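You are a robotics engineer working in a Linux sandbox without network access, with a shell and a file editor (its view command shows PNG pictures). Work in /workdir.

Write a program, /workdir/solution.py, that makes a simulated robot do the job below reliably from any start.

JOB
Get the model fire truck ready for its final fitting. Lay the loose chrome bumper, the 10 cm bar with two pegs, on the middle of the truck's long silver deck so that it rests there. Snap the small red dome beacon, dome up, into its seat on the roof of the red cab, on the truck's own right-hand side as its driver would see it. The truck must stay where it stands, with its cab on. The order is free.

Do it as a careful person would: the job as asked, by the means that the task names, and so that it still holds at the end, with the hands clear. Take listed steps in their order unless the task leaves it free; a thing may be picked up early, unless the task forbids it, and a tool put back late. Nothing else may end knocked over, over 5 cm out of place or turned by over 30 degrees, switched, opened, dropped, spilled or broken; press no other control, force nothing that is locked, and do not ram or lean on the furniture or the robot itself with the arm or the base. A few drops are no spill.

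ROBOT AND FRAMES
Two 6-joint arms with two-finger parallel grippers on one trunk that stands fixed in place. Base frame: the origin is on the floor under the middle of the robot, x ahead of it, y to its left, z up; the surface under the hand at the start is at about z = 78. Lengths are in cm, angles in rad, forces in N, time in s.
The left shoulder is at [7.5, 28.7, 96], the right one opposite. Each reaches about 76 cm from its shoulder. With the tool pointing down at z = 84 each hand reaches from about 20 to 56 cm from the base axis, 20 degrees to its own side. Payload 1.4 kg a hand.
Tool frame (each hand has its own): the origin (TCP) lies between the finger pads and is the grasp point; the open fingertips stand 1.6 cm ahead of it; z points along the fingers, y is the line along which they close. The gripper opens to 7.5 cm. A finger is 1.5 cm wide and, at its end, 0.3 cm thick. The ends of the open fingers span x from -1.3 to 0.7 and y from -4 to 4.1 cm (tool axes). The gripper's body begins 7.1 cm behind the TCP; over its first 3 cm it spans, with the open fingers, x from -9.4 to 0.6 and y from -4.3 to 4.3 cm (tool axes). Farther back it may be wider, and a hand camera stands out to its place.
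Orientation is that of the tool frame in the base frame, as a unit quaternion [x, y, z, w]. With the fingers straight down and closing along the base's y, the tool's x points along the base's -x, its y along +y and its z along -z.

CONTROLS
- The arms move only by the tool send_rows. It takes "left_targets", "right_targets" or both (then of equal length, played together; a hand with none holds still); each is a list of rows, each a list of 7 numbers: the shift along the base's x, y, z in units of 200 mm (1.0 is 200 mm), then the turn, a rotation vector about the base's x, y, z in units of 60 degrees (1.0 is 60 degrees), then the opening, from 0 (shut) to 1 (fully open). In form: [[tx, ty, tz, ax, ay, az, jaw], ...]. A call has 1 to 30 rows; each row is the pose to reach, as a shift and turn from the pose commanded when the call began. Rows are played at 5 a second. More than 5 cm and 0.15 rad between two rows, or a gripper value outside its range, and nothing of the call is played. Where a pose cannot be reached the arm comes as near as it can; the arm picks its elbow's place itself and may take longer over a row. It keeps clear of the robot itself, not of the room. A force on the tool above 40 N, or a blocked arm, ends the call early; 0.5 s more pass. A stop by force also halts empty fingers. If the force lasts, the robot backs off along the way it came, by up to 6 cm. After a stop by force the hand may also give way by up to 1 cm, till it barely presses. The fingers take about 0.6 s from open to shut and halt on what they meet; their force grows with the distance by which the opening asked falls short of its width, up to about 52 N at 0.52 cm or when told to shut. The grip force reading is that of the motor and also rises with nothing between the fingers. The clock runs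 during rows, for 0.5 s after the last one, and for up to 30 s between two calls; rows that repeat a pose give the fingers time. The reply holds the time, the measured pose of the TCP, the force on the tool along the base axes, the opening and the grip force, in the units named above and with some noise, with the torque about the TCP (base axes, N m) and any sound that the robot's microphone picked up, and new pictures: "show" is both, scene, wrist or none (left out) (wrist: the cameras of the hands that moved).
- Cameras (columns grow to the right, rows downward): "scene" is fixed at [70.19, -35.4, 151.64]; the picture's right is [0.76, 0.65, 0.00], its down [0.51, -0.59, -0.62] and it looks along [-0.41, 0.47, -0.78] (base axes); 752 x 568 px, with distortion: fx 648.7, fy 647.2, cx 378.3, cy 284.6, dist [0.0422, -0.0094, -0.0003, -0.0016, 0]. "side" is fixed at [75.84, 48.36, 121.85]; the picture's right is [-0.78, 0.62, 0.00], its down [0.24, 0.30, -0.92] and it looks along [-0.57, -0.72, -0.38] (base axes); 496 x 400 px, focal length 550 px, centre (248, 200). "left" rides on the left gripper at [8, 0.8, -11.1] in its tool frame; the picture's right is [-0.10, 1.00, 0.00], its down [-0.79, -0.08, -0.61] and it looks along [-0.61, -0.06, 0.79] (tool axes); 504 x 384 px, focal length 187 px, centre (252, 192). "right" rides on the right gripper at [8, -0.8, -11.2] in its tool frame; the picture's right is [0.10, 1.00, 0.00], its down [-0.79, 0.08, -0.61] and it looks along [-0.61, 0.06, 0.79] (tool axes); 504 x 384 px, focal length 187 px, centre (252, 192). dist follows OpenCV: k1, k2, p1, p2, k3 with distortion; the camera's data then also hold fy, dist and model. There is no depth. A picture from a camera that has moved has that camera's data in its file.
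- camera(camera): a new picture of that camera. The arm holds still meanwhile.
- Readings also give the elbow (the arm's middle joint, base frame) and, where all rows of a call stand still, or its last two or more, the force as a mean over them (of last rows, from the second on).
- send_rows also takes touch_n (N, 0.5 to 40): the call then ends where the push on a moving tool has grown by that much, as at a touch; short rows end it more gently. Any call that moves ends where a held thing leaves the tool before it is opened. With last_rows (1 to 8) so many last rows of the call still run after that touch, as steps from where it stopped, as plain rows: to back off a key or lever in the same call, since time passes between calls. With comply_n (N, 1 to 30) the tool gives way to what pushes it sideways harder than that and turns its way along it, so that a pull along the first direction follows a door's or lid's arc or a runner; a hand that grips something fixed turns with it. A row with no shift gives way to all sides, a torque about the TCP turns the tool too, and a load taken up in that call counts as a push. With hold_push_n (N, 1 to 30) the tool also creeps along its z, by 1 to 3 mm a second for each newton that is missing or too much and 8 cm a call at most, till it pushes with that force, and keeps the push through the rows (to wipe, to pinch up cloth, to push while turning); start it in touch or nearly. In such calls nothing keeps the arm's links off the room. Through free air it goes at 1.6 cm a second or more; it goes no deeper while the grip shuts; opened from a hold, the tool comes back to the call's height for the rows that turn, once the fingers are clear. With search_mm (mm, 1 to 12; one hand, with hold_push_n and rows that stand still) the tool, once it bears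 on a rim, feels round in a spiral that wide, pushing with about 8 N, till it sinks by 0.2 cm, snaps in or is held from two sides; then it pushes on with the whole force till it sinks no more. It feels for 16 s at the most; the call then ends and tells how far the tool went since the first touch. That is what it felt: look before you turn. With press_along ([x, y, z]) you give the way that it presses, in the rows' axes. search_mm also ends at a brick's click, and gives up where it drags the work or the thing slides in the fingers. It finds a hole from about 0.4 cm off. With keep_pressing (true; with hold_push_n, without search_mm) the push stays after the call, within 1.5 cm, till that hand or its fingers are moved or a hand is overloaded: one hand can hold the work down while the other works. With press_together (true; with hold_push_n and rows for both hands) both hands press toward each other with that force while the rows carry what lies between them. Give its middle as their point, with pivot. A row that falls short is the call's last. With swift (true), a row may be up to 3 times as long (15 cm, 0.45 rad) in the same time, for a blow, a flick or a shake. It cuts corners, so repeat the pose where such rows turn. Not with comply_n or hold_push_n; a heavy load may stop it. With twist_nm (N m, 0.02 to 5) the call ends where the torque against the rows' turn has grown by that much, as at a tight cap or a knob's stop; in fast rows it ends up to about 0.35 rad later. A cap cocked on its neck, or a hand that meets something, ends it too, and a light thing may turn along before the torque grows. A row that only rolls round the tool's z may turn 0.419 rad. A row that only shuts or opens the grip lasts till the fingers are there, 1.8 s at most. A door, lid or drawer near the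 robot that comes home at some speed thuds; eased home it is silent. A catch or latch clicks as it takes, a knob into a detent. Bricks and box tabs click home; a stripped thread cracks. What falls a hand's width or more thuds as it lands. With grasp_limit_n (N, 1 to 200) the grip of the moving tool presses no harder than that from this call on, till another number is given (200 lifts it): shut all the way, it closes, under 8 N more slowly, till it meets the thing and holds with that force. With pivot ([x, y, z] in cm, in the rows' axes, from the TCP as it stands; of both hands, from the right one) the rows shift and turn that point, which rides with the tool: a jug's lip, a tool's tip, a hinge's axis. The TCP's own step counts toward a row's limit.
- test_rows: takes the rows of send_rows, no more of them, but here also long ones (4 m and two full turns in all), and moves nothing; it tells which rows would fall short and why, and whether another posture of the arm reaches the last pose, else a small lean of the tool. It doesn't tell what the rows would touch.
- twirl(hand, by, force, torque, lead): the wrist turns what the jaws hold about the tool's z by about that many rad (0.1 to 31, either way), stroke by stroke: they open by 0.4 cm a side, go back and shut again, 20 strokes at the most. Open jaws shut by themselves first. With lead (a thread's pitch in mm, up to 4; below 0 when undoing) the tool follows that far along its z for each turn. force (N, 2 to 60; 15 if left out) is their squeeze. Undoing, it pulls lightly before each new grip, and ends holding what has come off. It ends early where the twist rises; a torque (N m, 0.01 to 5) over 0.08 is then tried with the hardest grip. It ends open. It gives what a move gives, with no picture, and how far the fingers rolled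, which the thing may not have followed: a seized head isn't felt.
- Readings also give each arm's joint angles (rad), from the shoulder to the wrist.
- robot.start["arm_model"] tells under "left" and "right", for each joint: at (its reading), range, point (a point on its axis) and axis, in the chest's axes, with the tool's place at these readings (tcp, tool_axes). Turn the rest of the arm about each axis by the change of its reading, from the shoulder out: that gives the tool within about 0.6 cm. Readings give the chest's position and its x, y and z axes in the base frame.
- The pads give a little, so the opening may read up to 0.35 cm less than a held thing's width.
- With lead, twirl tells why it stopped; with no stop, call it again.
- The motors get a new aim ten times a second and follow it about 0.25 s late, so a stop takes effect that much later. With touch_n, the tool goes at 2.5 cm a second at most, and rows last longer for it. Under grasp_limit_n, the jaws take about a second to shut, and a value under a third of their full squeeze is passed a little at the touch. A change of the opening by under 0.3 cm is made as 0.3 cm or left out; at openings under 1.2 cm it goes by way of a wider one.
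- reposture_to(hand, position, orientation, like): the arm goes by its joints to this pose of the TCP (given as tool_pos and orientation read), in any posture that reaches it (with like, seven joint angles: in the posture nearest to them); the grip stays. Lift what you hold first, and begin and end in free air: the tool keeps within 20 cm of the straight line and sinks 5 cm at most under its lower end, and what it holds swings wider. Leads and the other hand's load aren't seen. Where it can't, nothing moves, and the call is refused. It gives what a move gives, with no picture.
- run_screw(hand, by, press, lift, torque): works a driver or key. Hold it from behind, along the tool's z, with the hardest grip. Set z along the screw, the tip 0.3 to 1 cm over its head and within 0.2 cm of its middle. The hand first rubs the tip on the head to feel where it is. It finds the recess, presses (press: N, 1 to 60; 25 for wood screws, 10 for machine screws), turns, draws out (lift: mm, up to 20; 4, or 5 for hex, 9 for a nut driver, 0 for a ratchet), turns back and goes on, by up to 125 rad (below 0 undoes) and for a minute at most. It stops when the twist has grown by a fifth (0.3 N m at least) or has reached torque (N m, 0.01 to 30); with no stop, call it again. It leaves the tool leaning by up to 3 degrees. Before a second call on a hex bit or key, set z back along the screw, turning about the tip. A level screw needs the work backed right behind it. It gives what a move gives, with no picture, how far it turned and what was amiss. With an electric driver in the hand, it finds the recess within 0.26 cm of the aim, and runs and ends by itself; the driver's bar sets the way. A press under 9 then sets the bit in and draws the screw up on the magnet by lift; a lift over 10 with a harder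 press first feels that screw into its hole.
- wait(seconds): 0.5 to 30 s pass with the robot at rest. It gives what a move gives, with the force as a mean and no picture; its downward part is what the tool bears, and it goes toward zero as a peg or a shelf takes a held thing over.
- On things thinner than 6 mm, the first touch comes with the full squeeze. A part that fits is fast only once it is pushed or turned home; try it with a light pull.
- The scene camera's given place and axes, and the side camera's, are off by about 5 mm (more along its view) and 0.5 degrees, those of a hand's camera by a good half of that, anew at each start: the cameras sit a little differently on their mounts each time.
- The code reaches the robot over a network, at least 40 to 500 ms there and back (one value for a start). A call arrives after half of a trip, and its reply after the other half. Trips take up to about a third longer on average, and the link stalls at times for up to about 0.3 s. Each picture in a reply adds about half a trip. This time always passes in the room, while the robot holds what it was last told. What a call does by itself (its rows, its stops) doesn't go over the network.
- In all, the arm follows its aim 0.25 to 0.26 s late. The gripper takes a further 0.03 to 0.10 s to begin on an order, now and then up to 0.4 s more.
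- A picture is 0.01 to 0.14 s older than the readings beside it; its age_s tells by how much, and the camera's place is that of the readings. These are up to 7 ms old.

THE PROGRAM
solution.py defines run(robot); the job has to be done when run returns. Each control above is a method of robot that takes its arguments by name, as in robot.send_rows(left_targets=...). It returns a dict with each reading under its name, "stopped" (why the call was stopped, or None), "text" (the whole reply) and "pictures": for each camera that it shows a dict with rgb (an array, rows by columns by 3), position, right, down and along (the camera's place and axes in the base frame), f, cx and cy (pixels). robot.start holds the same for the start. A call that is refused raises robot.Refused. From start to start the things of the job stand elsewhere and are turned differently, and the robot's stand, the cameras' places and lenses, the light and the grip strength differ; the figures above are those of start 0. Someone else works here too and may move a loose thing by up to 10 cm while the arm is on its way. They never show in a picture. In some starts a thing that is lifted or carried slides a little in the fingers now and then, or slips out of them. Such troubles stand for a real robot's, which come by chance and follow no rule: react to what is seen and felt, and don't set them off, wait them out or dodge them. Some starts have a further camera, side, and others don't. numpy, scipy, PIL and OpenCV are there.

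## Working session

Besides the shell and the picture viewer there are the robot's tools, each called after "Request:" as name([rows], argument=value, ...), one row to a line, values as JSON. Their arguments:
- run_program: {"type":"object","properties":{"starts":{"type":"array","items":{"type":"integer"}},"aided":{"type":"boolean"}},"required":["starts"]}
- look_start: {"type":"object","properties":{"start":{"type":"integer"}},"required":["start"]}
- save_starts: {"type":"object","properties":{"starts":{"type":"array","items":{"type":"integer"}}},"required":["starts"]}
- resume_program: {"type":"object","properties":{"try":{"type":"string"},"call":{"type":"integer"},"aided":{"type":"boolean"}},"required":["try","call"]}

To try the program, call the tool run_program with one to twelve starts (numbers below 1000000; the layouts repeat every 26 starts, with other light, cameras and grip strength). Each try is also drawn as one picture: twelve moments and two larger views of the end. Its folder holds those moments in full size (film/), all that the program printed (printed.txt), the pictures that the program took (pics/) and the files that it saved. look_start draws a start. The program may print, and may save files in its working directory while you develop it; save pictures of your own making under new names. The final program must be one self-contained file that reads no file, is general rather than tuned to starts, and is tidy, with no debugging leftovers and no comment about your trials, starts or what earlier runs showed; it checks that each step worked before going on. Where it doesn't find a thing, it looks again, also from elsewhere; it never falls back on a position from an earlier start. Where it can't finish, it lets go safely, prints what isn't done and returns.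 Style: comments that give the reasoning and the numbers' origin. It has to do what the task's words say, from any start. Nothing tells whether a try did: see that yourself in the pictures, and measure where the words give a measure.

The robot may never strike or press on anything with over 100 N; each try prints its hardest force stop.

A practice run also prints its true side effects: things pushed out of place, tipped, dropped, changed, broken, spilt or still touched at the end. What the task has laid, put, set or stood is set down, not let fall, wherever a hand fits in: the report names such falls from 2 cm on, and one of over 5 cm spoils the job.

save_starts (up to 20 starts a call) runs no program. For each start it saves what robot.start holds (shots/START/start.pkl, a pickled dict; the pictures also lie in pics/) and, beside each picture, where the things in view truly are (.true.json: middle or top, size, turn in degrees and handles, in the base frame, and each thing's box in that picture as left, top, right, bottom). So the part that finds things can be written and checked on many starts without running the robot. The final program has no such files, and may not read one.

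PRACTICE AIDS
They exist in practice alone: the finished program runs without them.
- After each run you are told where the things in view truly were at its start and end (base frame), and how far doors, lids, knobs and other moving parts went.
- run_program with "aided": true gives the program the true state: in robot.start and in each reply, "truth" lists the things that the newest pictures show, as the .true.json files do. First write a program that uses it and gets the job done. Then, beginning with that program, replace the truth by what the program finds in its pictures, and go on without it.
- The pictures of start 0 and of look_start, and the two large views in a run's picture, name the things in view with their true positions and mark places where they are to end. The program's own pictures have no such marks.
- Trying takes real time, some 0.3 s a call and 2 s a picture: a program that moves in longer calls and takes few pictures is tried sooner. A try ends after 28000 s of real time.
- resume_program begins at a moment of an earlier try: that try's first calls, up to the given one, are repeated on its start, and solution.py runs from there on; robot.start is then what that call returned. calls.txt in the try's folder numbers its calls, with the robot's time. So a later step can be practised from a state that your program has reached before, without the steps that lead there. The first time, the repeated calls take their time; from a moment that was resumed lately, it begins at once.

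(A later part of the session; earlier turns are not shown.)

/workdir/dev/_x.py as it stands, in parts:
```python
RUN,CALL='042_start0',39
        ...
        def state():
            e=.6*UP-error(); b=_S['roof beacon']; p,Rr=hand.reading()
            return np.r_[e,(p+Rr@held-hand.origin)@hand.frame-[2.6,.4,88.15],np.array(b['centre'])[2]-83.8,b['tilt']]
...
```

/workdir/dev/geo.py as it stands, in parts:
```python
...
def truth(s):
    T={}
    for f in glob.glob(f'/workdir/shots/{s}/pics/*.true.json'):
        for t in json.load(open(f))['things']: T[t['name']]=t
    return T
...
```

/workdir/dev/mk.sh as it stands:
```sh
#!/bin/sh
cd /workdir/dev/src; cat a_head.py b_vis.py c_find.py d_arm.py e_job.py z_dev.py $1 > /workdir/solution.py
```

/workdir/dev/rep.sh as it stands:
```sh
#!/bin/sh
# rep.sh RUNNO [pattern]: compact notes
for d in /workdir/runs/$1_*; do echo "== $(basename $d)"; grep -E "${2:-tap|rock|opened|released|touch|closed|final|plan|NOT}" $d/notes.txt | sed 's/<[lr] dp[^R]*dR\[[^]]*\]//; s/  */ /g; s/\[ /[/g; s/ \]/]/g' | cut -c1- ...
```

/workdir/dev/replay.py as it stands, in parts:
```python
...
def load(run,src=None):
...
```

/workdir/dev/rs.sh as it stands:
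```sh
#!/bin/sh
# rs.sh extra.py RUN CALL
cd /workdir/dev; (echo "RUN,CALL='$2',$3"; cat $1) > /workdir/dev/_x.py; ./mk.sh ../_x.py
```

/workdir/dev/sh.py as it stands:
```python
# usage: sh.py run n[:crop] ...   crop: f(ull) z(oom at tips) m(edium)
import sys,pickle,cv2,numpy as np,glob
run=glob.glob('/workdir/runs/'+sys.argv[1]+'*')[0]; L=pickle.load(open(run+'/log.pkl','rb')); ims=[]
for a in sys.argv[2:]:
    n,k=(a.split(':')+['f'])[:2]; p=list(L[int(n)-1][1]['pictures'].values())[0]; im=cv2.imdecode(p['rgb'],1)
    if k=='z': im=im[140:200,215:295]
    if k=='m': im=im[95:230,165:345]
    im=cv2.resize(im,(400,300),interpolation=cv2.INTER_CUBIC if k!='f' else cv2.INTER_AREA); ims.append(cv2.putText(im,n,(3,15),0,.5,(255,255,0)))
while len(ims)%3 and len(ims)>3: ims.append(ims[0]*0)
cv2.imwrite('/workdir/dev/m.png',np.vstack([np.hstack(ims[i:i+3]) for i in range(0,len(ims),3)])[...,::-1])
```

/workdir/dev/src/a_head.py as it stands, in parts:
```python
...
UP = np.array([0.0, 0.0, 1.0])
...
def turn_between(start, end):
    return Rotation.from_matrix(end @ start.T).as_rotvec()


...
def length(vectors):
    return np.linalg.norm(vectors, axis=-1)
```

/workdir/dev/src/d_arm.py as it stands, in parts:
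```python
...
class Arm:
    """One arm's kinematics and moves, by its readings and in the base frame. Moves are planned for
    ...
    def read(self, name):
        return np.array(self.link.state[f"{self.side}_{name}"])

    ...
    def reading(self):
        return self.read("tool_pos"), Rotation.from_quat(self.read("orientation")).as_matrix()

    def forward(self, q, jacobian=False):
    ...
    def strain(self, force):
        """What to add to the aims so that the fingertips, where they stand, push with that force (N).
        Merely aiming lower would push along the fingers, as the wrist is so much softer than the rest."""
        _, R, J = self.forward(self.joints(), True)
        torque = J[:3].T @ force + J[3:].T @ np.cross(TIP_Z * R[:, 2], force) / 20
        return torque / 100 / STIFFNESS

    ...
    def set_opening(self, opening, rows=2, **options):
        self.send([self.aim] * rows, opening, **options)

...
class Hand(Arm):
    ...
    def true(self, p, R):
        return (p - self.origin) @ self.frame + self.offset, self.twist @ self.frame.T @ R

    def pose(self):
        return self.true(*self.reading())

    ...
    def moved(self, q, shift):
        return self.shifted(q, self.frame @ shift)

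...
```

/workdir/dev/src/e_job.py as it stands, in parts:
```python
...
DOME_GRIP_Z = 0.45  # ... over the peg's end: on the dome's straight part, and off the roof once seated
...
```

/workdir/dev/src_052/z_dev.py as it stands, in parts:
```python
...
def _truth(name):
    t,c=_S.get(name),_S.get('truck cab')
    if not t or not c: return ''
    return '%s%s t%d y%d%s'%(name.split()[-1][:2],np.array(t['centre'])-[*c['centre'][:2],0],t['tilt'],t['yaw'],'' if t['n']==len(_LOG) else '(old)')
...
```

```bash
cd /workdir/dev; ./rep.sh 053 "tap|rock|opened|released|closed|lifted|TROUBLE" | awk '/tap/{n++; if(n>6 && n%4) next} /==/{n=0} {print}' | cut -c1-135
```

```text
== 053_start1
#39 closed be[12. -2.7 78.6] t2 y-90> 0.75 [-0.01 0.02 -0.01] 
#41 lifted be[11.9 -2.6 81.3] t3 y-90> 0.75 [0.37 -0.04 1.26] 
#52 tap 0 [-0. 0.01 0.1] 0.10 [0. 0.] be[2.6 0.4 87.9] t3 y-70> 0.75 
#56 tap 1 [-0.06 0.03 -0.14] -0.16 [-0. -0.] be[2.6 0.5 87.7] t3 y-70> 0.75 
#58 rock [0. 0.] be[2.6 0.5 87.7] t3 y-70> False 
#60 rock [2. 4.] be[2.6 0.4 87.7] t5 y-71> False 
#62 rock [-2. -4.] be[2.6 0.5 87.7] t5 y-71> False 
#64 rock [-4. -0.] be[2.6 0.5 87.7] t2 y-71> False 
#66 rock [4. 0.] be[2.6 0.3 87.7] t7 y-71> False 
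#68 rock [2. -4.] be[2.6 0.4 87.7] t7 y-71> False 
#70 rock [-2. 4.] be[2.6 0.4 87.7] t2 y-71> True 
#72 opened be[2.6 0.5 87.7] t0 y-71> True 
#75 released be[2.6 0.5 87.7] t0 y-71> True 
#98 closed bumper 1.38 [0.34 -0. 2.02] bu[11.5 -18.9 79.3] t2 y9
#100 lifted bumper 1.38 bu[11.9 -18.9 82.3] t4 y8
== 053_start17
#41 closed be[12. -3. 78.6] t3 y-90> 0.72 [0. 0.01 0.] 
#43 lifted be[12.4 -3. 81.5] t4 y-90> 0.72 [0.3 0.04 1.29] 
#54 tap 0 [-0.05 0.05 -0.05] -0.07 [0. 0.] be[2.6 0.3 87.8] t3 y-65> 0.72 
#58 tap 1 [0.02 0.05 0.04] 0.04 [-0. -0.] be[2.7 0.4 87.9] t3 y-66> 0.72 
#62 tap 2 [-0. 0.1 0.04] 0.04 [0. 0.] be[2.6 0.3 87.9] t3 y-66> 0.72 
#66 tap 3 [0. 0.06 0.08] 0.08 [1. -2.] be[2.6 0.3 87.9] t5 y-66> 0.72 
#70 tap 4 [0. 0.12 -0.02] -0.02 [-3. 1.] be[2.6 0.4 87.9] t1 y-66> 0.72 
#74 tap 5 [0.01 0.11 0.07] 0.07 [3. 2.] be[2.6 0.4 87.9] t6 y-66> 0.72 
#82 tap 7 [-0.01 0.06 0.1] 0.10 [-2. 4.] be[2.6 0.4 87.9] t3 y-67> 0.72 
#98 tap 11 [-0.08 0.08 0.02] -0.00 [2. -6.] be[2.6 0.4 87.9] t9 y-68> 0.7 
#104 TROUBLE seat_beacon the left arm was stopped: stopped in row 11 (left hand): the held thing left the tool; the commanded pose is n
#130 TROUBLE seat_beacon the beacon is not where it was be[9.3 10.7 78.4] t100 y118> bu[12.8 -27. 79.2] t0 y173 
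#145 TROUBLE seat_beacon the beacon is not where it was be[9.3 10.7 78.4] t100 y118> bu[12.8 -27. 79.2] t0 y173 
#166 closed bumper 1.36 [0.46 0. 2.13] bu[12.8 -26.8 79.3] t1 y168
#168 lifted bumper 1.33 bu[13.2 -26.8 82.6] t1 y167
== 053_start3
#36 closed be[12. -2.6 78.6] t0 y-90> 0.73 [-0.05 0.01 -0.01] 
#38 lifted be[11.6 -2.4 80.9] t0 y-90> 0.73 [0.32 -0.04 1.26] 
#47 tap 0 [-0.03 0.08 -0.02] -0.03 [0. 0.] be[2.6 0.4 87.7] t1 y-70> 0.73 
#49 opened be[2.6 0.4 87.7] t0 y-69> True 
#52 released be[2.6 0.4 87.7] t0 y-69> True 
#61 TROUBLE lay_bumper the bumper is not where it was be[2.6 0.4 87.7] t0 y-69> bu[11.9 -15.1 79.4] t3 y-123 
#68 TROUBLE lay_bumper the bumper is not where it was be[2.6 0.4 87.7] t0 y-69> bu[11.9 -15.1 79.4] t3 y-123 
#75 TROUBLE lay_bumper the bumper is not where it was be[2.6 0.4 87.7] t0 y-69> bu[11.9 -15.1 79.4] t3 y-123 
== 053_start7
#50 closed be[12.1 -3. 78.6] t4 y-93> 0.6 [0.05 0.01 0.07] 
#52 lifted be[12.2 -3.1 81.9] t4 y-93> 0.6 [0.44 0.01 1.26] 
#61 tap 0 [0.2 0.24 0.1] 0.15 [0. 0.] be[2.9 0.4 87.8] t4 y-69> 0.6 
#65 tap 1 [-0.05 0.17 0.13] 0.11 [-0. -0.] be[2.6 0.4 87.9] t5 y-69> 0.6 
#69 tap 2 [-0.07 0.11 0.13] 0.12 [0. 0.] be[2.6 0.3 87.9] t5 y-70> 0.6 
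#73 tap 3 [-0.12 0.15 0.13] 0.10 [1. -2.] be[2.6 0.3 87.9] t6 y-70> 0.6 
#77 tap 4 [-0.12 0.16 0.12] 0.09 [-3. 1.] be[2.6 0.3 87.9] t7 y-70> 0.6 
#81 tap 5 [-0.04 0.18 0.12] 0.11 [3. 2.] be[2.7 0.4 87.9] t2 y-70> 0.6 
#89 tap 7 [-0.08 0.13 0.14] 0.12 [-2. 4.] be[2.6 0.3 87.9] t6 y-70> 0.6 
#103 opened be[2.6 0.4 87.7] t0 y-71> True 
#106 released be[2.7 0.4 87.7] t0 y-71> True 
#115 TROUBLE lay_bumper the bumper is out of reach be[2.7 0.4 87.7] t0 y-71> bu[12. -14.5 79.4] t2 y-93 
#136 closed bumper 0.19 [0.59 -0. 2.22] bu[12.3 -13.1 80.4] t52 y-95
#136 TROUBLE lay_bumper the bumper is not in the fingers be[2.7 0.4 87.7] t0 y-71> bu[12.3 -13.1 80.4] t52 y-95 
#144 TROUBLE lay_bumper the bumper is out of reach be[2.7 0.4 87.7] t0 y-71> bu[12.4 -14.6 79.4] t2 y-85 
```

```bash
cd /workdir/dev; ./rep.sh 053 "bumper|plan r|lookout <r" | sed -n '/start3/,$p' | cut -c1-135
```

```text
== 053_start3
#7 lookout be[12. -2.8 78.6] t0 y-90> True 
#57 seek bumper 0.72 [12.31 -14.48 78.] 56.00 bu[11.9 -15.1 79.4] t3 y-123
#59 lookout be[2.6 0.4 87.7] t0 y-69> True 
#59 sight bumper 0.53 ([12.27 -14.56 78.] 4.16) bu[11.9 -15.1 79.4] t3 y-123
#59 plan right (22.97 (180 2.00 3.90 8) 12 0) 
#61 sight bumper 0.15 None bu[11.9 -15.1 79.4] t3 y-123
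#61 TROUBLE lay_bumper the bumper is not where it was be[2.6 0.4 87.7] t0 y-69> bu[11.9 -15.1 79.4] t3 y-123 
#64 seek bumper 0.72 [12.31 -14.48 78.] 56.00 bu[11.9 -15.1 79.4] t3 y-123
#66 lookout be[2.6 0.4 87.7] t0 y-69> True 
#66 sight bumper 0.54 ([12.23 -14.56 78.] 4.15) bu[11.9 -15.1 79.4] t3 y-123
#66 plan right (21.13 (180 2.00 3.90 8) 8 0) 
#68 sight bumper 0.13 None bu[11.9 -15.1 79.4] t3 y-123
#68 TROUBLE lay_bumper the bumper is not where it was be[2.6 0.4 87.7] t0 y-69> bu[11.9 -15.1 79.4] t3 y-123 
#71 seek bumper 0.72 [12.31 -14.48 78.] 56.00 bu[11.9 -15.1 79.4] t3 y-123
#73 lookout be[2.6 0.4 87.7] t0 y-69> True 
#73 sight bumper 0.51 ([12.26 -14.58 78.] 4.15) bu[11.9 -15.1 79.4] t3 y-123
#73 plan right (22.23 (180 2.00 3.90 8) 8 0) 
#75 sight bumper 0.13 None bu[11.9 -15.1 79.4] t3 y-123
#75 TROUBLE lay_bumper the bumper is not where it was be[2.6 0.4 87.7] t0 y-69> bu[11.9 -15.1 79.4] t3 y-123 
== 053_start7
#7 lookout be[12. -2.8 78.6] t0 y-90> True 
#111 seek bumper 0.87 [12. -13.6 78.] 88.00 bu[12. -14.5 79.4] t2 y-93
#113 lookout be[2.7 0.4 87.7] t0 y-71> True 
#113 sight bumper 0.56 ([11.94 -13.79 78.] 4.66) bu[12. -14.5 79.4] t2 y-93
#113 plan right (84.74 (180 2.00 3.90 8) 40 0) 
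#115 sight bumper 0.26 ([13.33 -11.05 78.63] 4.80) bu[12. -14.5 79.4] t2 y-93
#115 plan right None 
#115 TROUBLE lay_bumper the bumper is out of reach be[2.7 0.4 87.7] t0 y-71> bu[12. -14.5 79.4] t2 y-93 
#119 seek bumper 0.88 [12. -13.6 78.] 88.00 bu[12. -14.5 79.4] t2 y-93
#121 lookout be[2.7 0.4 87.7] t0 y-71> True 
#121 sight bumper 0.04 None bu[12. -14.5 79.4] t2 y-93
#121 plan right (92.56 (-90 -0.15 2.80 0) 20 20) 
#123 sight bumper 0.62 ([12.32 -13.76 78.19] 4.68) bu[12. -14.5 79.4] t2 y-93
#123 plan right (97.71 (90 -0.15 2.80 0) 20 24) 
#125 sight bumper 0.55 ([12.23 -13.79 78.12] 4.68) bu[12. -14.5 79.4] t2 y-93
#127 track bumper ([12.39 -13.76 78.07] -1.58) bu[12. -14.5 79.4] t2 y-93
#129 track bumper ([12.19 -13.59 77.91] -1.60) bu[12. -14.5 79.4] t2 y-93
#131 track bumper ([12.23 -13.64 77.97] -1.59) bu[12. -14.5 79.4] t2 y-93
#135 track bumper None bu[12.5 -14.9 79.3] t5 y-86
#136 closed bumper 0.19 [0.59 -0. 2.22] bu[12.3 -13.1 80.4] t52 y-95
#136 TROUBLE lay_bumper the bumper is not in the fingers be[2.7 0.4 87.7] t0 y-71> bu[12.3 -13.1 80.4] t52 y-95 
#142 seek bumper 0.92 [12.17 -13.81 78.] 95.00 bu[12.4 -14.6 79.4] t2 y-85
#144 sight bumper 0.57 ([12.56 -14.07 78.01] 4.77) bu[12.4 -14.6 79.4] t2 y-85
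#144 TROUBLE lay_bumper the bumper is out of reach be[2.7 0.4 87.7] t0 y-71> bu[12.4 -14.6 79.4] t2 y-85 
```

```bash
cd /workdir/dev; grep -E "tap (8|9|10|11|12)" ../runs/053_start17/notes.txt | sed 's/<[lr] dp[^R]*dR\[[^]]*\]//; s/  */ /g'; python3 sh.py 053_start17 94:z 98:z 102:z; cp m.png m1.png; python3 sh.py 053_start3 59 61 61:m; cp m.png m2.png; python3 sh.py 053_start7 113 115 121;  python3 -c "
import cv2,numpy as np
cv2.imwrite('m.png',np.vstack([cv2.imread('m1.png'),cv2.imread('m2.png'),cv2.imread('m.png')]))"; python3 - <<'E'
import pickle
L=pickle.load(open('/workdir/runs/053_start17/log.pkl','rb'))
for i in range(96,106): s=L[i][1]; print(i+1,L[i][0],s['left_tool_pos'],s['left_gripper_width'],s['left_wrist_force'],s.get('heard'),[ (t['centre'],t['tilt']) for t in s.get('truth',[]) if 'beacon' in t['name']])
E
```

```text
#86 tap 8 [-0.03 0.05 0.06] 0.05 [ 5. -2.] be[ 2.6 0.4 87.9] t8 y-67> 0.72 
#90 tap 9 [-0.06 0.1 -0.01] -0.02 [-5. -2.] be[ 2.6 0.4 87.9] t5 y-67> 0.72 
#94 tap 10 [-0.04 0.12 0.08] 0.07 [3. 6.] be[ 2.6 0.5 87.9] t6 y-68> 0.7 
#98 tap 11 [-0.08 0.08 0.02] -0.00 [ 2. -6.] be[ 2.6 0.4 87.9] t9 y-68> 0.7 
#102 tap 12 [-0.06 0.1 0.03] 0.01 [-6. 3.] be[ 2.6 0.4 87.9] t4 y-68> 0.7 
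97 send_rows [51.81, 15.02, 89.38] 0.7 [-0.5, 0.6, 2.7] None [([52.6, 15.2, 87.9], 9)]
98 camera [51.81, 15.02, 89.38] 0.7 [-0.5, 0.6, 2.7] None [([52.6, 15.2, 87.9], 9)]
99 send_rows [51.9, 15.0, 89.52] 0.7 [-1.4, 0.9, -0.7] None [([52.6, 15.2, 87.9], 9)]
100 send_rows [52.01, 15.2, 89.49] 0.7 [1.4, -0.4, 0.1] None [([52.5, 15.1, 87.9], 4)]
101 send_rows [51.96, 15.23, 89.36] 0.7 [2.5, -0.6, 4.5] None [([52.5, 15.1, 87.9], 4)]
102 camera [51.96, 15.23, 89.36] 0.7 [2.5, -0.6, 4.5] None [([52.5, 15.1, 87.9], 4)]
103 send_rows [52.01, 15.24, 89.44] 0.72 [-2.3, 0.0, 0.7] None [([52.5, 15.1, 87.9], 4)]
104 send_rows [52.83, 14.79, 89.94] 0.0 [-4.1, 0.7, -0.7] None [([56.5, 18.3, 81.1], 108)]
105 send_rows [52.8, 14.78, 89.94] 1.39 [-1.3, 0.5, 0.0] None [([59.2, 25.4, 78.5], 98)]
106 send_rows [52.64, 14.75, 93.8] 1.39 [0.1, -0.3, -1.1] None [([59.2, 25.4, 78.5], 103)]
```

View /workdir/dev/m.png

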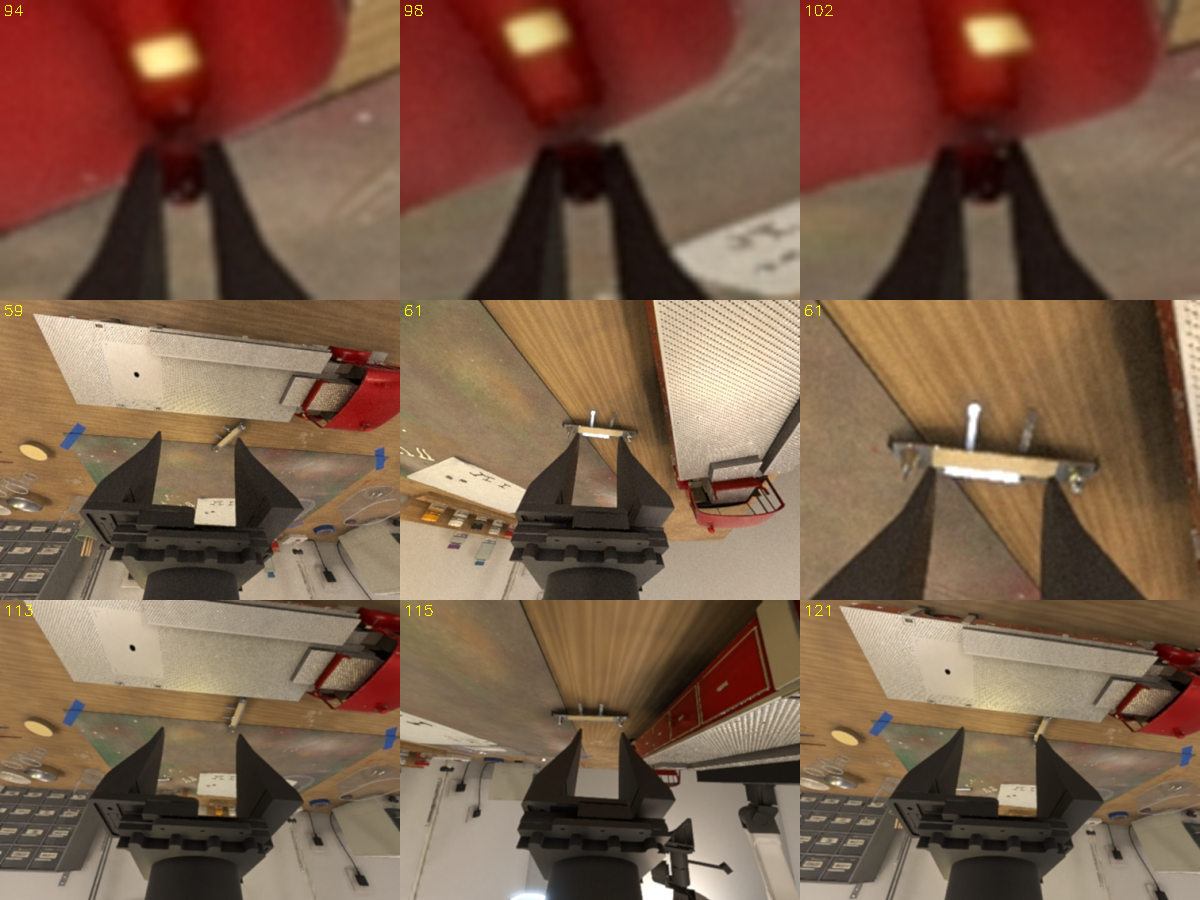

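```bash
cd /workdir/dev; cat x9.py | head -30; cat xlib.py | head -40; sed -n 100,106p ../runs/053_start17/calls.txt | cut -c1-900
```

```text
SEED,TRIALS,N=1,8,2

RESUME=(RUN,CALL)
def seat_beacon(self):
        dome = self.seek_beacon()
        hand = self.left
        self.hold_truck(self.right)
        pitch, held, pixel = self.take_beacon(hand, dome)
        R, target = self.plan_seat(hand, pitch), SEAT + DOME_Z * UP
        hand.travel(hand.moved(hand.solve(target - R @ held, R, 0), 2.5 * UP))
        hand.look()
        note("over seat", hand.sight_truck(afresh=False) is not None, hand, hand.read("gripper_width"))
        aim = hand.solve(target + 0.6 * UP - R @ held, R, 0)
        def error():
            hand.look(); hand.sight_truck(afresh=False)
            p, now = hand.pose()
            return target + 0.6 * UP - (p + now @ held)
        aim, _ = self.home_in(hand, aim, error, lambda e: length(e[:2]) < 0.15 and abs(e[2]) < 0.3, 8)
        target=target+[-.1,.04,0]
        rng=np.random.default_rng(SEED)
        def state():
            e=.6*UP-error(); b=_S['roof beacon']; p,Rr=hand.reading()
            return np.r_[e,(p+Rr@held-hand.origin)@hand.frame-[2.6,.4,88.15],np.array(b['centre'])[2]-83.8,b['tilt']]
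        def tipped(q,w):
            p,Rr,J=hand.forward(q,True); w=hand.frame@w
            arm=-Rr@held+DOME_Z*UP
            return q+np.linalg.solve(J,np.r_[np.cross(w,arm),20*w])
        fw=turn(UP*np.radians(-29))[:,0]; sd=np.cross(UP,fw)
        def go(q,F):
            q2=q+hand.strain(np.array(F,float)); return hand.send(hand.between([hand.aim,q2])+[q2])
import pickle, numpy as np
from scipy.spatial.transform import Rotation as Rot
np.set_printoptions(precision=2,suppress=True,linewidth=200)
DOWN=np.diag([-1.,1,-1])
def ori(yaw,pitch=0,roll=0):
    return Rot.from_euler('ZYX',[yaw,-pitch,roll],degrees=True).as_matrix()@DOWN
class X:
    def __init__(s,robot):
        s.r=robot; s.last=dict(robot.start); s.log=[]; s.jaw={h:min(1,s.last[h+'_gripper_width']/7.5) for h in ('left','right')}
    def pose(s,h):
        return np.array(s.last[h+'_tool_pos']),Rot.from_quat(s.last[h+'_orientation']).as_matrix()
    def note(s,rep,tag):
        s.last.update({k:v for k,v in rep.items() if k!='pictures'})
        s.log.append((tag,rep)); return rep
    def move(s,h,p,R=None,jaw=None,step=2.5,hold=1,tag='',say=True,**kw):
        p0,R0=s.pose(h); R=R0 if R is None else R
        d=np.array(p,float)-p0; w=Rot.from_matrix(R@R0.T).as_rotvec()
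        n=int(min(30-hold,max(1,np.ceil(np.linalg.norm(d)/step),np.ceil(np.linalg.norm(w)/.1))))
        if jaw is not None: s.jaw[h]=jaw
        rows=[[*(d*min(1,k/n)/20),*(w*min(1,k/n)/(np.pi/3)),s.jaw[h]] for k in range(1,n+hold+1)]
        rep=s.note(s.r.send_rows(**{h+'_targets':[[float(v) for v in r] for r in rows]},**kw),tag)
        p1,R1=s.pose(h)
        if say: print(tag,h,'t',rep['time_s'],'at',p1,'err',p1-p,np.degrees(Rot.from_matrix(R1@R.T).as_rotvec()),'F',rep[h+'_wrist_force'],'w',rep[h+'_gripper_width'],rep['stopped'])
        return rep
    def cam(s,c,tag=''):
        rep=s.r.camera(camera=c); s.log.append((tag,{**s.last,**rep})); return rep
    def save(s,name='log.pkl'):
        pickle.dump(s.log,open(name,'wb'))
100 165.4 s send_rows
101 166.8 s send_rows
102 167.0 s camera
103 168.6 s send_rows
104 171.6 s send_rows
105 173.5 s send_rows
106 175.5 s send_rows
```

```bash
cd /workdir/dev; cat > y1.py <<'E'
RESUME=(RUN,CALL)
class Done(Exception): pass
_send=Arm.send
def send(self,aims,openings=None,**k):
    if len(_LOG)!=CALL: return _send(self,aims,openings,**k)
    for a in aims:
        try: _send(self,[a])
        except Trouble as t: print(t); raise Done
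        p,R=self.true(*self.forward(a)); p2,R2=self.pose()
        print((p+R@self.load.middle).round(2),(p2+R2@self.load.middle).round(2),self.read('wrist_force'),self.read('gripper_width'),_truth('roof beacon'))
    raise Done
Arm.send=send
_run3=run
def run(robot):
    try: _run3(robot)
    except Done: pass
E
./rs.sh y1.py 053_start17 103
```

```text
(no output)
```

Request:
resume_program(try="053_start17", call=103, aided=true)

```text
start 17: the program ran to its end; ended at 187 s after 12 calls; force stops 0; side effects: truck is still touched; beacon is still touched; picture: runs/054_start17/film.png
truly, at the start (base frame, cm): chrome bumper middle [62.8, -12.3, 79.2], turned 173.0 degrees; truck deck top [50.2, -3.8, 83.8], turned -90.0 degrees; truck cab middle [50.0, 14.8, 83.8], turned -90.0 degrees; front left wheel middle [45.8, 12.5, 80.1], turned to -0.0 degrees (shut 0.0, open 360.0); boom rest middle [50.0, 7.3, 85.1], turned -90.0 degrees; model fire truck middle [49.9, -2.9, 82.1], turned -90.0 degrees; front right wheel middle [54.2, 12.5, 80.1], turned to -0.0 degrees (shut 0.0, open 360.0); roof beacon middle [62.0, 12.0, 78.6], turned -90.0 degrees; rear left wheel middle [46.5, -15.4, 80.1], turned to -0.0 degrees (shut 0.0, open 360.0); rear right wheel middle [53.4, -15.4, 80.1], turned to -0.0 degrees (shut 0.0, open 360.0)
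truly, at the end (base frame, cm): chrome bumper middle [62.8, -12.3, 79.2], turned 173.0 degrees; truck deck top [50.2, -3.6, 83.8], turned -90.0 degrees; truck cab middle [49.9, 14.9, 83.8], turned -89.0 degrees; roof beacon middle [52.7, 15.0, 87.8], turned -74.0 degrees; rear right wheel middle [53.5, -15.2, 80.1], turned to -5.6 degrees (shut 0.0, open 360.0); rear left wheel middle [46.6, -15.2, 80.1], turned to -5.7 degrees (shut 0.0, open 360.0); boom rest middle [50.0, 7.6, 85.1], turned -90.0 degrees; front right wheel middle [54.2, 12.7, 80.1], turned to -5.6 degrees (shut 0.0, open 360.0); front left wheel middle [45.8, 12.7, 80.1], turned to -5.4 degrees (shut 0.0, open 360.0); model fire truck middle [50.0, -2.7, 82.1], turned -90.0 degrees; wax tin middle [70.5, -43.0, 78.7], turned -90.0 degrees; putty stick middle [87.6, -13.6, 78.4], turned -90.0 degrees; cocktail stick middle [87.1, -20.2, 78.4], turned -90.0 degrees; mirror head middle [90.2, 18.0, 78.5], turned -90.0 degrees; ladder bracket middle [91.0, 7.6, 78.5], turned 129.0 degrees; mirror head middle [92.4, 20.8, 78.5], turned -90.0 degrees
truly, parts that move: front left wheel turns from 0 (shut) to 360 (open) degrees: -0 at the start, -5.6 to -0 on the way, -5.4 at the end; front right wheel turns from 0 (shut) to 360 (open) degrees: -0 at the start, -5.7 to -0 on the way, -5.6 at the end; rear left wheel turns from 0 (shut) to 360 (open) degrees: -0 at the start, -5.9 to -0 on the way, -5.7 at the end; rear right wheel turns from 0 (shut) to 360 (open) degrees: -0 at the start, -5.7 to -0 on the way, -5.6 at the end
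[ 2.48  0.43 88.49] [ 2.29  0.63 88.18] [-2.7  0.4 -2. ] 0.72 be[ 2.6  0.5 87.8] t2 y-68
[ 2.57  0.41 89.  ] [ 2.43  0.59 88.71] [-2.7  1.4 -2.8] 0.64 be[ 2.8  0.3 88.3] t4 y-73
[ 2.63  0.4  89.57] [ 2.41  0.56 89.21] [-3.7  1.9 -2.5] 0.64 be[ 2.8  0.3 88.8] t3 y-74
[ 2.67  0.39 90.2 ] [ 2.42  0.63 89.71] [ 1.3  0.2 -0.3] 0.64 be[ 2.8  0.4 89.2] t5 y-74
[ 2.67  0.39 90.2 ] [ 2.42  0.61 89.72] [-1.6  0.9 -2.3] 0.64 be[ 2.8  0.4 89.2] t5 y-75
[ 2.33  0.26 88.66] [ 2.35  0.45 89.33] [-6.   2.5 -0.2] 0.64 be[ 2.8  0.3 88.9] t5 y-75
[ 2.33  0.27 88.31] [ 2.37  0.44 88.86] [-2.9  1.8  0. ] 0.64 be[ 2.8  0.2 88.4] t5 y-74
[ 2.33  0.27 87.96] [ 2.4   0.37 88.65] [-2.   0.4  0.7] 0.64 be[ 2.8  0.2 88.2] t5 y-74
[ 2.32  0.28 87.61] [ 2.36  0.43 88.29] [-5.9  2.7  1.2] 0.64 be[ 2.8  0.2 87.9] t6 y-74
[ 2.32  0.29 87.27] [ 2.5   0.36 88.25] [-0.2  0.4  1. ] 0.64 be[ 2.8  0.1 87.8] t6 y-74
[ 2.32  0.29 87.27] [ 2.5   0.36 88.24] [-0.4  0.1  2.9] 0.64 be[ 2.8  0.1 87.8] t6 y-74
[ 2.52  0.34 88.03] [ 2.49  0.42 88.3 ] [-7.4  3.8 -1.2] 0.64 be[ 2.8  0.1 87.8] t6 y-74
```

```bash
cd /workdir/dev; cat > y2.py <<'E'
RESUME=(RUN,CALL)
class Done(Exception): pass
_send=Arm.send
def send(self,aims,openings=None,**k):
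    if len(_LOG)!=CALL: return _send(self,aims,openings,**k)
    q=self.aim
    for n,sh in enumerate([[0,0,.5],[0,0,1],[0,0,1.5]]+[[0,0,3],[-2,0,3],[0,0,2],[0,0,1.5]]*8):
        a=self.moved(q,np.array(sh,float))
        try: _send(self,[a]*6)
        except Trouble as t: print(n,t); raise Done
        p2,R2=self.pose(); b=_S['roof beacon']
        if n<4 or n%4==2: print(n,self.link.state['time_s'],(np.array(b['centre'])-[50,14.8,0]-p2-R2@self.load.middle).round(2),self.read('gripper_width'),self.read('grasp_force'),_truth('roof beacon'))
    raise Done
Arm.send=send
_run3=run
def run(robot):
    try: _run3(robot)
    except Done: pass
E
./rs.sh y2.py 053_start17 103
```

```text
(no output)
```

Request:
resume_program(try="053_start17", call=103, aided=true)

```text
start 17: the program ran to its end; ended at 243 s after 35 calls; force stops 0; side effects: truck is still touched; beacon is still touched; picture: runs/055_start17/film.png
truly, at the start (base frame, cm): chrome bumper middle [62.8, -12.3, 79.2], turned 173.0 degrees; truck deck top [50.2, -3.8, 83.8], turned -90.0 degrees; truck cab middle [50.0, 14.8, 83.8], turned -90.0 degrees; front left wheel middle [45.8, 12.5, 80.1], turned to -0.0 degrees (shut 0.0, open 360.0); boom rest middle [50.0, 7.3, 85.1], turned -90.0 degrees; model fire truck middle [49.9, -2.9, 82.1], turned -90.0 degrees; front right wheel middle [54.2, 12.5, 80.1], turned to -0.0 degrees (shut 0.0, open 360.0); roof beacon middle [62.0, 12.0, 78.6], turned -90.0 degrees; rear left wheel middle [46.5, -15.4, 80.1], turned to -0.0 degrees (shut 0.0, open 360.0); rear right wheel middle [53.4, -15.4, 80.1], turned to -0.0 degrees (shut 0.0, open 360.0)
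truly, at the end (base frame, cm): chrome bumper middle [62.8, -12.3, 79.2], turned 173.0 degrees; truck deck top [50.2, -3.6, 83.8], turned -90.0 degrees; truck cab middle [49.9, 14.8, 83.8], turned -90.0 degrees; roof beacon middle [52.1, 15.1, 89.7], turned -69.0 degrees; rear right wheel middle [53.5, -15.2, 80.1], turned to -5.6 degrees (shut 0.0, open 360.0); rear left wheel middle [46.6, -15.2, 80.1], turned to -5.7 degrees (shut 0.0, open 360.0); boom rest middle [50.0, 7.6, 85.1], turned -90.0 degrees; front right wheel middle [54.2, 12.7, 80.1], turned to -5.6 degrees (shut 0.0, open 360.0); front left wheel middle [45.8, 12.7, 80.1], turned to -5.5 degrees (shut 0.0, open 360.0); model fire truck middle [50.0, -2.7, 82.1], turned -90.0 degrees; wax tin middle [70.5, -43.0, 78.7], turned -90.0 degrees; putty stick middle [87.6, -13.6, 78.4], turned -90.0 degrees; cocktail stick middle [87.1, -20.2, 78.4], turned -90.0 degrees; mirror head middle [90.2, 18.0, 78.5], turned -90.0 degrees; ladder bracket middle [91.0, 7.6, 78.5], turned 129.0 degrees; mirror head middle [92.4, 20.8, 78.5], turned -90.0 degrees
truly, parts that move: front left wheel turns from 0 (shut) to 360 (open) degrees: -0 at the start, -5.5 to -0 on the way, -5.5 at the end; front right wheel turns from 0 (shut) to 360 (open) degrees: -0 at the start, -5.6 to -0 on the way, -5.6 at the end; rear left wheel turns from 0 (shut) to 360 (open) degrees: -0 at the start, -5.8 to -0 on the way, -5.7 at the end; rear right wheel turns from 0 (shut) to 360 (open) degrees: -0 at the start, -5.6 to -0 on the way, -5.6 at the end
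0 175.8 [ 0.06 -0.27 -0.32] 0.72 58.5 be[ 2.6  0.4 87.9] t5 y-68
1 177.8 [ 0.1  -0.27 -0.32] 0.72 59.4 be[ 2.5  0.3 88. ] t5 y-68
2 179.8 [ 0.09 -0.21 -0.32] 0.72 59.4 be[ 2.4  0.4 88.6] t5 y-68
3 181.7 [ 0.08 -0.27 -0.36] 0.72 58.7 be[ 2.2  0.4 89.8] t5 y-68
6 187.6 [ 0.08 -0.34 -0.24] 0.72 59.2 be[ 2.3  0.1 89.6] t5 y-68
10 195.4 [ 0.01 -0.36 -0.25] 0.72 59.3 be[ 2.3  0.1 89.8] t4 y-68
14 203.3 [ 0.01 -0.42 -0.32] 0.72 59.3 be[ 2.1  0.1 89.4] t5 y-68
18 211.1 [ 0.07 -0.41 -0.31] 0.72 58.6 be[ 2.3  0.1 89.7] t5 y-68
22 219.0 [ 0.06 -0.32 -0.29] 0.72 58.7 be[ 2.2  0.2 89.5] t5 y-68
26 226.8 [ 0.1  -0.36 -0.27] 0.72 59.0 be[ 2.2  0.2 89.7] t5 y-69
30 234.7 [ 0.05 -0.42 -0.25] 0.72 58.5 be[ 2.4  0.1 89.9] t5 y-69
34 242.5 [ 0.06 -0.3  -0.26] 0.72 59.0 be[ 2.2  0.3 89.7] t4 y-69
```

```bash
cd /workdir/dev; python3 -c "
import geo
print(geo.truth(0)['roof beacon']); print(geo.truth(0)['chrome bumper'])"; for d in ../runs/04[2-9]_* ../runs/05[0-3]_*; do [ -f $d/notes.txt ] && echo $(basename $d) $(grep -h "plan left" $d/notes.txt | tail -1 | sed 's/.*plan left//; s/\[.*//') $(grep -h -B1 "before close" $d/notes.txt | head -1 | sed 's/.*home_in//') $(grep -h "before close" $d/notes.txt | sed 's/.*> //') $(grep -h "closed <" $d/notes.txt | sed 's/.*be\[/[/; s/> / w/; s/\[[^]]*\] *$//') $(grep -h "held \|lifted <" $d/notes.txt | sed 's/.*> //; s/.*held//'); done | sort -u -k2 | cut -c1-170
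```

```text
{'name': 'roof beacon', 'centre': [52.0, 2.0, 78.6], 'size': [0.9, 0.9, 1.2], 'yaw': -90.0, 'tilt': 0, 'foot_top_z': [78.0, 79.2]}
{'name': 'chrome bumper', 'centre': [51.4, -10.1, 79.4], 'size': [3.7, 9.6, 2.5], 'yaw': 105.0, 'tilt': 2, 'foot_top_z': [78.0, 80.8]}
043_start1
053_start17 (12.00 -30 18) [-0.06 0.03 0.07] [ 0.31 -0. 1.28] [12. -3. 78.6] t3 y-90 w0.72 0.72 [0.3 0.04 1.29] bu[ 12.9 -26.8 79.2] t0 y173
053_start3 (15.12 -55 18) [-0.03 0.02 0.06] [ 0.33 -0. 1.26] [12. -2.6 78.6] t0 y-90 w0.73 0.73 [ 0.32 -0.04 1.26]
052_start0 (17.82 -50 21) [ 0.03 -0.05 0.02] [ 0.28 -0. 1.32] [12. -2.6 78.7] t3 y-90 w0.74 0.74 [ 0.31 -0.02 1.31]
045_start0 (20.50 -50 24) [-0.01 0.01 -0. ] [ 0.35 -0. 1.33] [12. -2.7 78.6] t2 y-89 w0.7 0.7 [ 0.37 -0.02 1.32]
042_start0 (20.50 -50 24) [-0.01 0.01 -0. ] [ 0.35 -0. 1.33] [12. -2.7 78.6] t2 y-89 w0.7 0.7 [ 0.37 -0.02 1.32] [-0.1 0.09 0.06] push 1.09 [-1.7 1.4 2.7] 0.67 [ 0.13 0.0
048_start0 (20.50 -50 24) [-0.01 0.01 -0. ] [ 0.35 -0. 1.33] [12. -2.7 78.6] t2 y-89 w0.7 0.7 [ 0.37 -0.02 1.32] from two sides; the commanded pose is now the measured on
042_start7 (20.50 -50 24) [-0.01 0.01 0.06] [ 0.32 -0. 1.27] [12. -2.9 78.6] t3 y-90 w0.74 0.74 [0.37 0.01 1.25] [0.01 0.15 0.09] push 0.95 [0.1 0.4 4.2] 0.74 [ 0.13 -0.1
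042_start1 (20.50 -50 24) [-0.08 0.06 0.05] [ 0.4 -0. 1.25] [12. -2.7 78.6] t4 y-90 w0.75 0.75 [ 0.49 -0.05 1.21] [-0.09 0.22 0.12] push 0.83 [-1.1 0.5 1.5] 0.75 [0.17 0.
052_start7 (21.79 -50 24) [-0.04 0.09 0.02] [0.4 0. 1.28] [12. -3. 78.6] t0 y-90 w0.74 0.74 [ 0.4 -0.02 1.28]
052_start1 (24.12 -55 27) [ 0.02 -0.04 -0.05] [ 0.3 -0. 1.41] [12.1 -2.7 78.8] t11 y-85 w0.75 0.75 [ 0.07 -0.02 1.53]
053_start1 (26.53 -50 27) [-0.03 0. 0.06] [ 0.32 -0. 1.29] [12. -2.7 78.6] t2 y-90 w0.75 0.75 [ 0.37 -0.04 1.26]
052_start17 (32.06 -55 33) [ 0.03 -0.02 -0.04] [0.3 0. 1.42] [12. -3. 78.6] t0 y-90 w0.58 0.58 [ 0.31 -0.04 1.41]
042_start17 (36.05 -50 33) [-0.03 0.05 -0.01] [0.35 0. 1.35] [12. -3. 78.6] t0 y-89 w0.72 0.72 [0.4 0. 1.32] [ 0.09 -0.05 0.02] push 1.10 [-1.9 1.4 1.8] 0.72 [ 0.1 -0.03 
053_start7 None [-0.04 -0. 0.03] [ 0.33 -0. 1.32] [12.1 -3. 78.6] t4 y-93 w0.6 0.6 [0.44 0.01 1.26]
```

```bash
cd /workdir/dev; grep -B8 -A3 "touch <l" ../runs/053_start7/notes.txt | cut -c1-60 | tail -6; cat > y3.py <<'E'
RESUME=(RUN,CALL)
class Done(Exception): pass
_home=home_in
def home_in(hand,aim,measure,tol,tries,openings=None):
    global DOME_GRIP_Z
    if tries!=30: return _home(hand,aim,measure,tol,tries,openings)
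    fw=hand.pose()[1][:,0]*[-1,-1,0]; fw/=length(fw)
    def st():
        b=_S['roof beacon']; return 'w%.2f t%d z%.1f'%(hand.read('gripper_width'),b['tilt'],b['centre'][2])
    for z in ZS:
        aim=hand.moved(aim,(z-DOME_GRIP_Z)*UP); DOME_GRIP_Z=z; box=[]
        aim,there=_home(hand,aim,lambda:box.append(measure()) or box[-1],tol,tries,openings)
        e=box[-1]; out=['z%.2f fw%.2f'%(z-e[2],-e@fw)]
        hand.set_opening(0,1); out.append(st()); R0=hand.reading()[1]; base=hand.aim
        for F in ([0,-6],[5,-6],[-5,-6],[0,-2]):
            g=base+hand.strain(F[0]*fw+F[1]*UP); hand.send([g]*3); out.append(st()+' h%.0f'%np.degrees(length(turn_between(R0,hand.reading()[1]))))
        hand.send([base]*2); hand.set_opening(2.6,3); out.append(st())
        print(' | '.join(out))
        if _S['roof beacon']['tilt']>8: break
    raise Done
_run3=run
def run(robot):
    try: _run3(robot)
    except Done: pass
E
(echo "ZS=[.6,.7,.6,.8,.7,.33,.33,.45,.45]"; cat y3.py) > y3b.py; ./rs.sh y3b.py 053_start7 21
```

```text
#14 hover ((0.35 [12.1 -2.7 78.8])) <l dp[2.38 0.27 0.05] dR
#17   home_in [ 0.15 -0.09 -0.18] 
#18 touch <l dp[2.38 0.27 0.05] dR[-1.3 -0.4  3.4] be[12.  -
#20   home_in [ 0.19 -0.13  0.24] 
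#22   home_in [-0.36 -0.04 -0.21] 
#24   home_in [-0.02 -0.05  0.17] 
```

Request:
resume_program(try="053_start7", call=21, aided=true)

```text
start 7: the program ran to its end; ended at 295 s after 150 calls; force stops 0; side effects: none; picture: runs/056_start7/film.png
truly, at the start (base frame, cm): chrome bumper middle [56.9, 0.3, 79.4], turned -93.0 degrees; truck deck top [45.2, -3.8, 83.8], turned -90.0 degrees; truck cab middle [45.0, 14.8, 83.8], turned -90.0 degrees; front left wheel middle [40.8, 12.5, 80.1], turned to -0.0 degrees (shut 0.0, open 360.0); boom rest middle [45.0, 7.4, 85.1], turned -90.0 degrees; front right wheel middle [49.2, 12.5, 80.1], turned to -0.0 degrees (shut 0.0, open 360.0); model fire truck middle [44.9, -2.9, 82.1], turned -90.0 degrees; rear left wheel middle [41.5, -15.4, 80.1], turned to -0.0 degrees (shut 0.0, open 360.0); roof beacon middle [57.0, 12.0, 78.6], turned -90.0 degrees; rear right wheel middle [48.4, -15.4, 80.1], turned to -0.0 degrees (shut 0.0, open 360.0); wax tin middle [65.5, -43.0, 78.7], turned -90.0 degrees
truly, at the end (base frame, cm): chrome bumper middle [56.9, 0.3, 79.4], turned -93.0 degrees; truck deck top [45.2, -3.6, 83.8], turned -90.0 degrees; truck cab middle [45.0, 15.0, 83.8], turned -90.0 degrees; rear left wheel middle [41.6, -15.2, 80.1], turned to -5.6 degrees (shut 0.0, open 360.0); front left wheel middle [40.8, 12.7, 80.1], turned to -5.6 degrees (shut 0.0, open 360.0); rear right wheel middle [48.5, -15.2, 80.1], turned to -5.6 degrees (shut 0.0, open 360.0); boom rest middle [45.0, 7.6, 85.1], turned -90.0 degrees; front right wheel middle [49.2, 12.7, 80.1], turned to -5.6 degrees (shut 0.0, open 360.0)
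truly, parts that move: front left wheel turns from 0 (shut) to 360 (open) degrees: -0 at the start, -5.7 to -0 on the way, -5.6 at the end; front right wheel turns from 0 (shut) to 360 (open) degrees: -0 at the start, -5.7 to -0 on the way, -5.6 at the end; rear left wheel turns from 0 (shut) to 360 (open) degrees: -0 at the start, -5.7 to -0 on the way, -5.6 at the end; rear right wheel turns from 0 (shut) to 360 (open) degrees: -0 at the start, -5.7 to -0 on the way, -5.6 at the end
seat_beacon: the robot refused a move: row 1 steps farther than a row can; nothing moved
seat_beacon: the robot refused a move: row 1 steps farther than a row can; nothing moved
seat_beacon: the beacon is not where it was
Not done: the beacon is not in its seat
lay_bumper: the left hand's camera can't make out the truck
lay_bumper: the left hand's camera can't make out the truck
lay_bumper: the left hand's camera can't make out the truck
Not done: the bumper is not on the deck
```

```bash
cd /workdir/dev; grep -E "lookout|TROUBLE|seek|hover" ../runs/056_start7/notes.txt | sed 's/  */ /g' | cut -c1-150; sed -i 's/hand.send(\[g\]\*3)/hand.send(hand.between([hand.aim,g])+[g]*2)/; s/hand.send(\[base\]\*2)/hand.send(hand.between([hand.aim,base])+[base])/; s/\[5,-6\],\[-5,-6\]/[4,-6],[-4,-6]/' y3.py; (echo "ZS=[.6,.7,.6,.8,.7,.33,.33,.45,.45]"; cat y3.py) > y3b.py; ./rs.sh y3b.py 053_start7 21
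```

```text
#5 seek beacon ((0.38 [12.3 -2.8 78.8]) (0.11 [18.6 15.5 78.8])) 
#7 lookout <r dp[2.19 0.5 0.63] dR[ 0.3 -4.2 0.4] be[12. -2.8 78.6] t0 y-90> True 
#12 lookout <l dp[2.38 0.27 0.05] dR[-1.3 -0.4 3.4] be[12. -3. 78.6] t0 y-90> True 
#14 hover ((0.35 [12.1 -2.7 78.8])) <l dp[2.38 0.27 0.05] dR[-1.3 -0.4 3.4] be[12. -3. 78.6] t0 y-90> 
#53 TROUBLE seat_beacon the robot refused a move: row 1 steps farther than a row can; nothing moved <l dp[2.38 0.27 0.05] dR[-1.3 -0.4 3.4] be[12.9 -4
#60 seek beacon ((0.29 [12.8 -4. 78.8]) (0.11 [18.5 15.3 78.8])) 
#62 lookout <r dp[2.53 0.7 0.2 ] dR[-0.9 -3. -0. ] be[12.5 -4.1 78.5] t36 y-97> True 
#67 lookout <l dp[2.55 0.27 0.01] dR[-1.1 0.8 3.4] be[12.5 -4.1 78.5] t36 y-97> True 
#69 hover ((0.31 [12.7 -3.6 78.8])) <l dp[2.55 0.27 0.01] dR[-1.1 0.8 3.4] be[12.5 -4.1 78.5] t36 y-97> 
#122 TROUBLE seat_beacon the robot refused a move: row 1 steps farther than a row can; nothing moved <l dp[ 2.55 0.27 -0.03] dR[-1.1 0.8 3.4] be[12.5 
#129 seek beacon ((0.24 [13.8 -6.4 78.8]) (0.11 [18.5 15.3 78.8])) 
#131 lookout <r dp[2.58 0.71 0.32] dR[-0.8 -3.1 -0.2] be[13.4 -6. 78.4] t100 y163> True 
#136 lookout <l dp[2.4 0.05 0.69] dR[-1. 1.4 3.7] be[13.4 -6. 78.4] t100 y163> True 
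#138 hover ((0.15 [13.8 -4.9 78.8])) <l dp[2.4 0.05 0.69] dR[-1. 1.4 3.7] be[13.4 -6. 78.4] t100 y163> 
#138 TROUBLE seat_beacon the beacon is not where it was <l dp[2.4 0.05 0.69] dR[-1. 1.4 3.7] be[13.4 -6. 78.4] t100 y163> bu[ 11.9 -14.7 79.4] t2 y-93
#143 seek bumper 0.86 [ 12. -13.8 78. ] 88.00 bu[ 11.9 -14.7 79.4] t2 y-93
#149 TROUBLE lay_bumper the left hand's camera can't make out the truck <l dp[2.4 0.05 0.69] dR[-1. 1.4 3.7] be[13.4 -6. 78.4] t100 y163> bu[ 11.9 -14
#152 seek bumper 0.84 [ 12. -13.8 78. ] 88.00 bu[ 11.9 -14.7 79.4] t2 y-93
#158 TROUBLE lay_bumper the left hand's camera can't make out the truck <l dp[2.4 0.05 0.69] dR[-1. 1.4 3.7] be[13.4 -6. 78.4] t100 y163> bu[ 11.9 -14
#161 seek bumper 0.84 [ 12. -13.8 78. ] 88.00 bu[ 11.9 -14.7 79.4] t2 y-93
#167 TROUBLE lay_bumper the left hand's camera can't make out the truck <l dp[2.4 0.05 0.69] dR[-1. 1.4 3.7] be[13.4 -6. 78.4] t100 y163> bu[ 11.9 -14
```

Request:
resume_program(try="053_start7", call=21, aided=true)

```text
start 7: the program ran to its end; ended at 81 s after 30 calls; force stops 0; side effects: truck is still touched; picture: runs/057_start7/film.png
truly, at the start (base frame, cm): chrome bumper middle [56.9, 0.3, 79.4], turned -93.0 degrees; truck deck top [45.2, -3.8, 83.8], turned -90.0 degrees; truck cab middle [45.0, 14.8, 83.8], turned -90.0 degrees; front left wheel middle [40.8, 12.5, 80.1], turned to -0.0 degrees (shut 0.0, open 360.0); boom rest middle [45.0, 7.4, 85.1], turned -90.0 degrees; front right wheel middle [49.2, 12.5, 80.1], turned to -0.0 degrees (shut 0.0, open 360.0); model fire truck middle [44.9, -2.9, 82.1], turned -90.0 degrees; rear left wheel middle [41.5, -15.4, 80.1], turned to -0.0 degrees (shut 0.0, open 360.0); roof beacon middle [57.0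, 12.0, 78.6], turned -90.0 degrees; rear right wheel middle [48.4, -15.4, 80.1], turned to -0.0 degrees (shut 0.0, open 360.0); wax tin middle [65.5, -43.0, 78.7], turned -90.0 degrees
truly, at the end (base frame, cm): chrome bumper middle [56.9, 0.3, 79.4], turned -93.0 degrees; truck deck top [45.2, -3.6, 83.8], turned -90.0 degrees; truck cab middle [45.0, 15.0, 83.8], turned -90.0 degrees; roof beacon middle [57.3, 12.6, 78.4], turned 11.0 degrees; rear right wheel middle [48.5, -15.2, 80.1], turned to -5.7 degrees (shut 0.0, open 360.0); front right wheel middle [49.2, 12.7, 80.1], turned to -5.7 degrees (shut 0.0, open 360.0); rear left wheel middle [41.6, -15.2, 80.1], turned to -5.6 degrees (shut 0.0, open 360.0); model fire truck middle [44.9, -2.7, 82.1], turned -90.0 degrees; boom rest middle [45.0, 7.6, 85.1], turned -90.0 degrees; front left wheel middle [40.8, 12.7, 80.1], turned to -5.6 degrees (shut 0.0, open 360.0); mirror head middle [85.2, 18.0, 78.5], turned -90.0 degrees; ladder bracket middle [86.0, 7.6, 78.5], turned 129.0 degrees; mirror stay middle [86.7, 16.6, 78.5], turned -90.0 degrees; ladder bracket middle [86.3, 3.9, 78.5], turned -98.0 degrees; mirror stay middle [88.9, 15.9, 78.5], turned -90.0 degrees; paper towel middle [93.3, 9.6, 78.3], its own corners [[82.6, 22.7, 78.3], [83.6, -4.1, 78.7], [104.0, -3.9, 78.3], [103.1, 23.5, 78.3]], 100% lying open
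truly, parts that move: front left wheel turns from 0 (shut) to 360 (open) degrees: -0 at the start, -5.6 to -0 on the way, -5.6 at the end; front right wheel turns from 0 (shut) to 360 (open) degrees: -0 at the start, -5.7 to -0 on the way, -5.7 at the end; rear left wheel turns from 0 (shut) to 360 (open) degrees: -0 at the start, -5.6 to -0 on the way, -5.6 at the end; rear right wheel turns from 0 (shut) to 360 (open) degrees: -0 at the start, -5.7 to -0 on the way, -5.7 at the end
z0.59 fw-0.02 | w0.60 t1 z78.6 | w0.60 t1 z78.6 h0 | w0.60 t3 z78.6 h2 | w0.60 t1 z78.6 h1 | w0.60 t1 z78.6 h0 | w2.59 t100 z78.4
```

```bash
cd /workdir/dev; sed -i 's/hand.send(hand.between(\[hand.aim,base\])+\[base\]); /hand.send(hand.between([hand.aim,base])+[base]); hand.slide_in(aim); out.append(st()); /; s/\[0,-6\],\[4,-6\],\[-4,-6\],\[0,-2\]/[0,-10],[7,-10],[-7,-10],[0,-2]/' y3.py; (echo "ZS=[.7,.6,.8,.33,.45,.45,.6,.7]"; cat y3.py) > y3b.py; ./rs.sh y3b.py 053_start7 21
```

```text
(no output)
```

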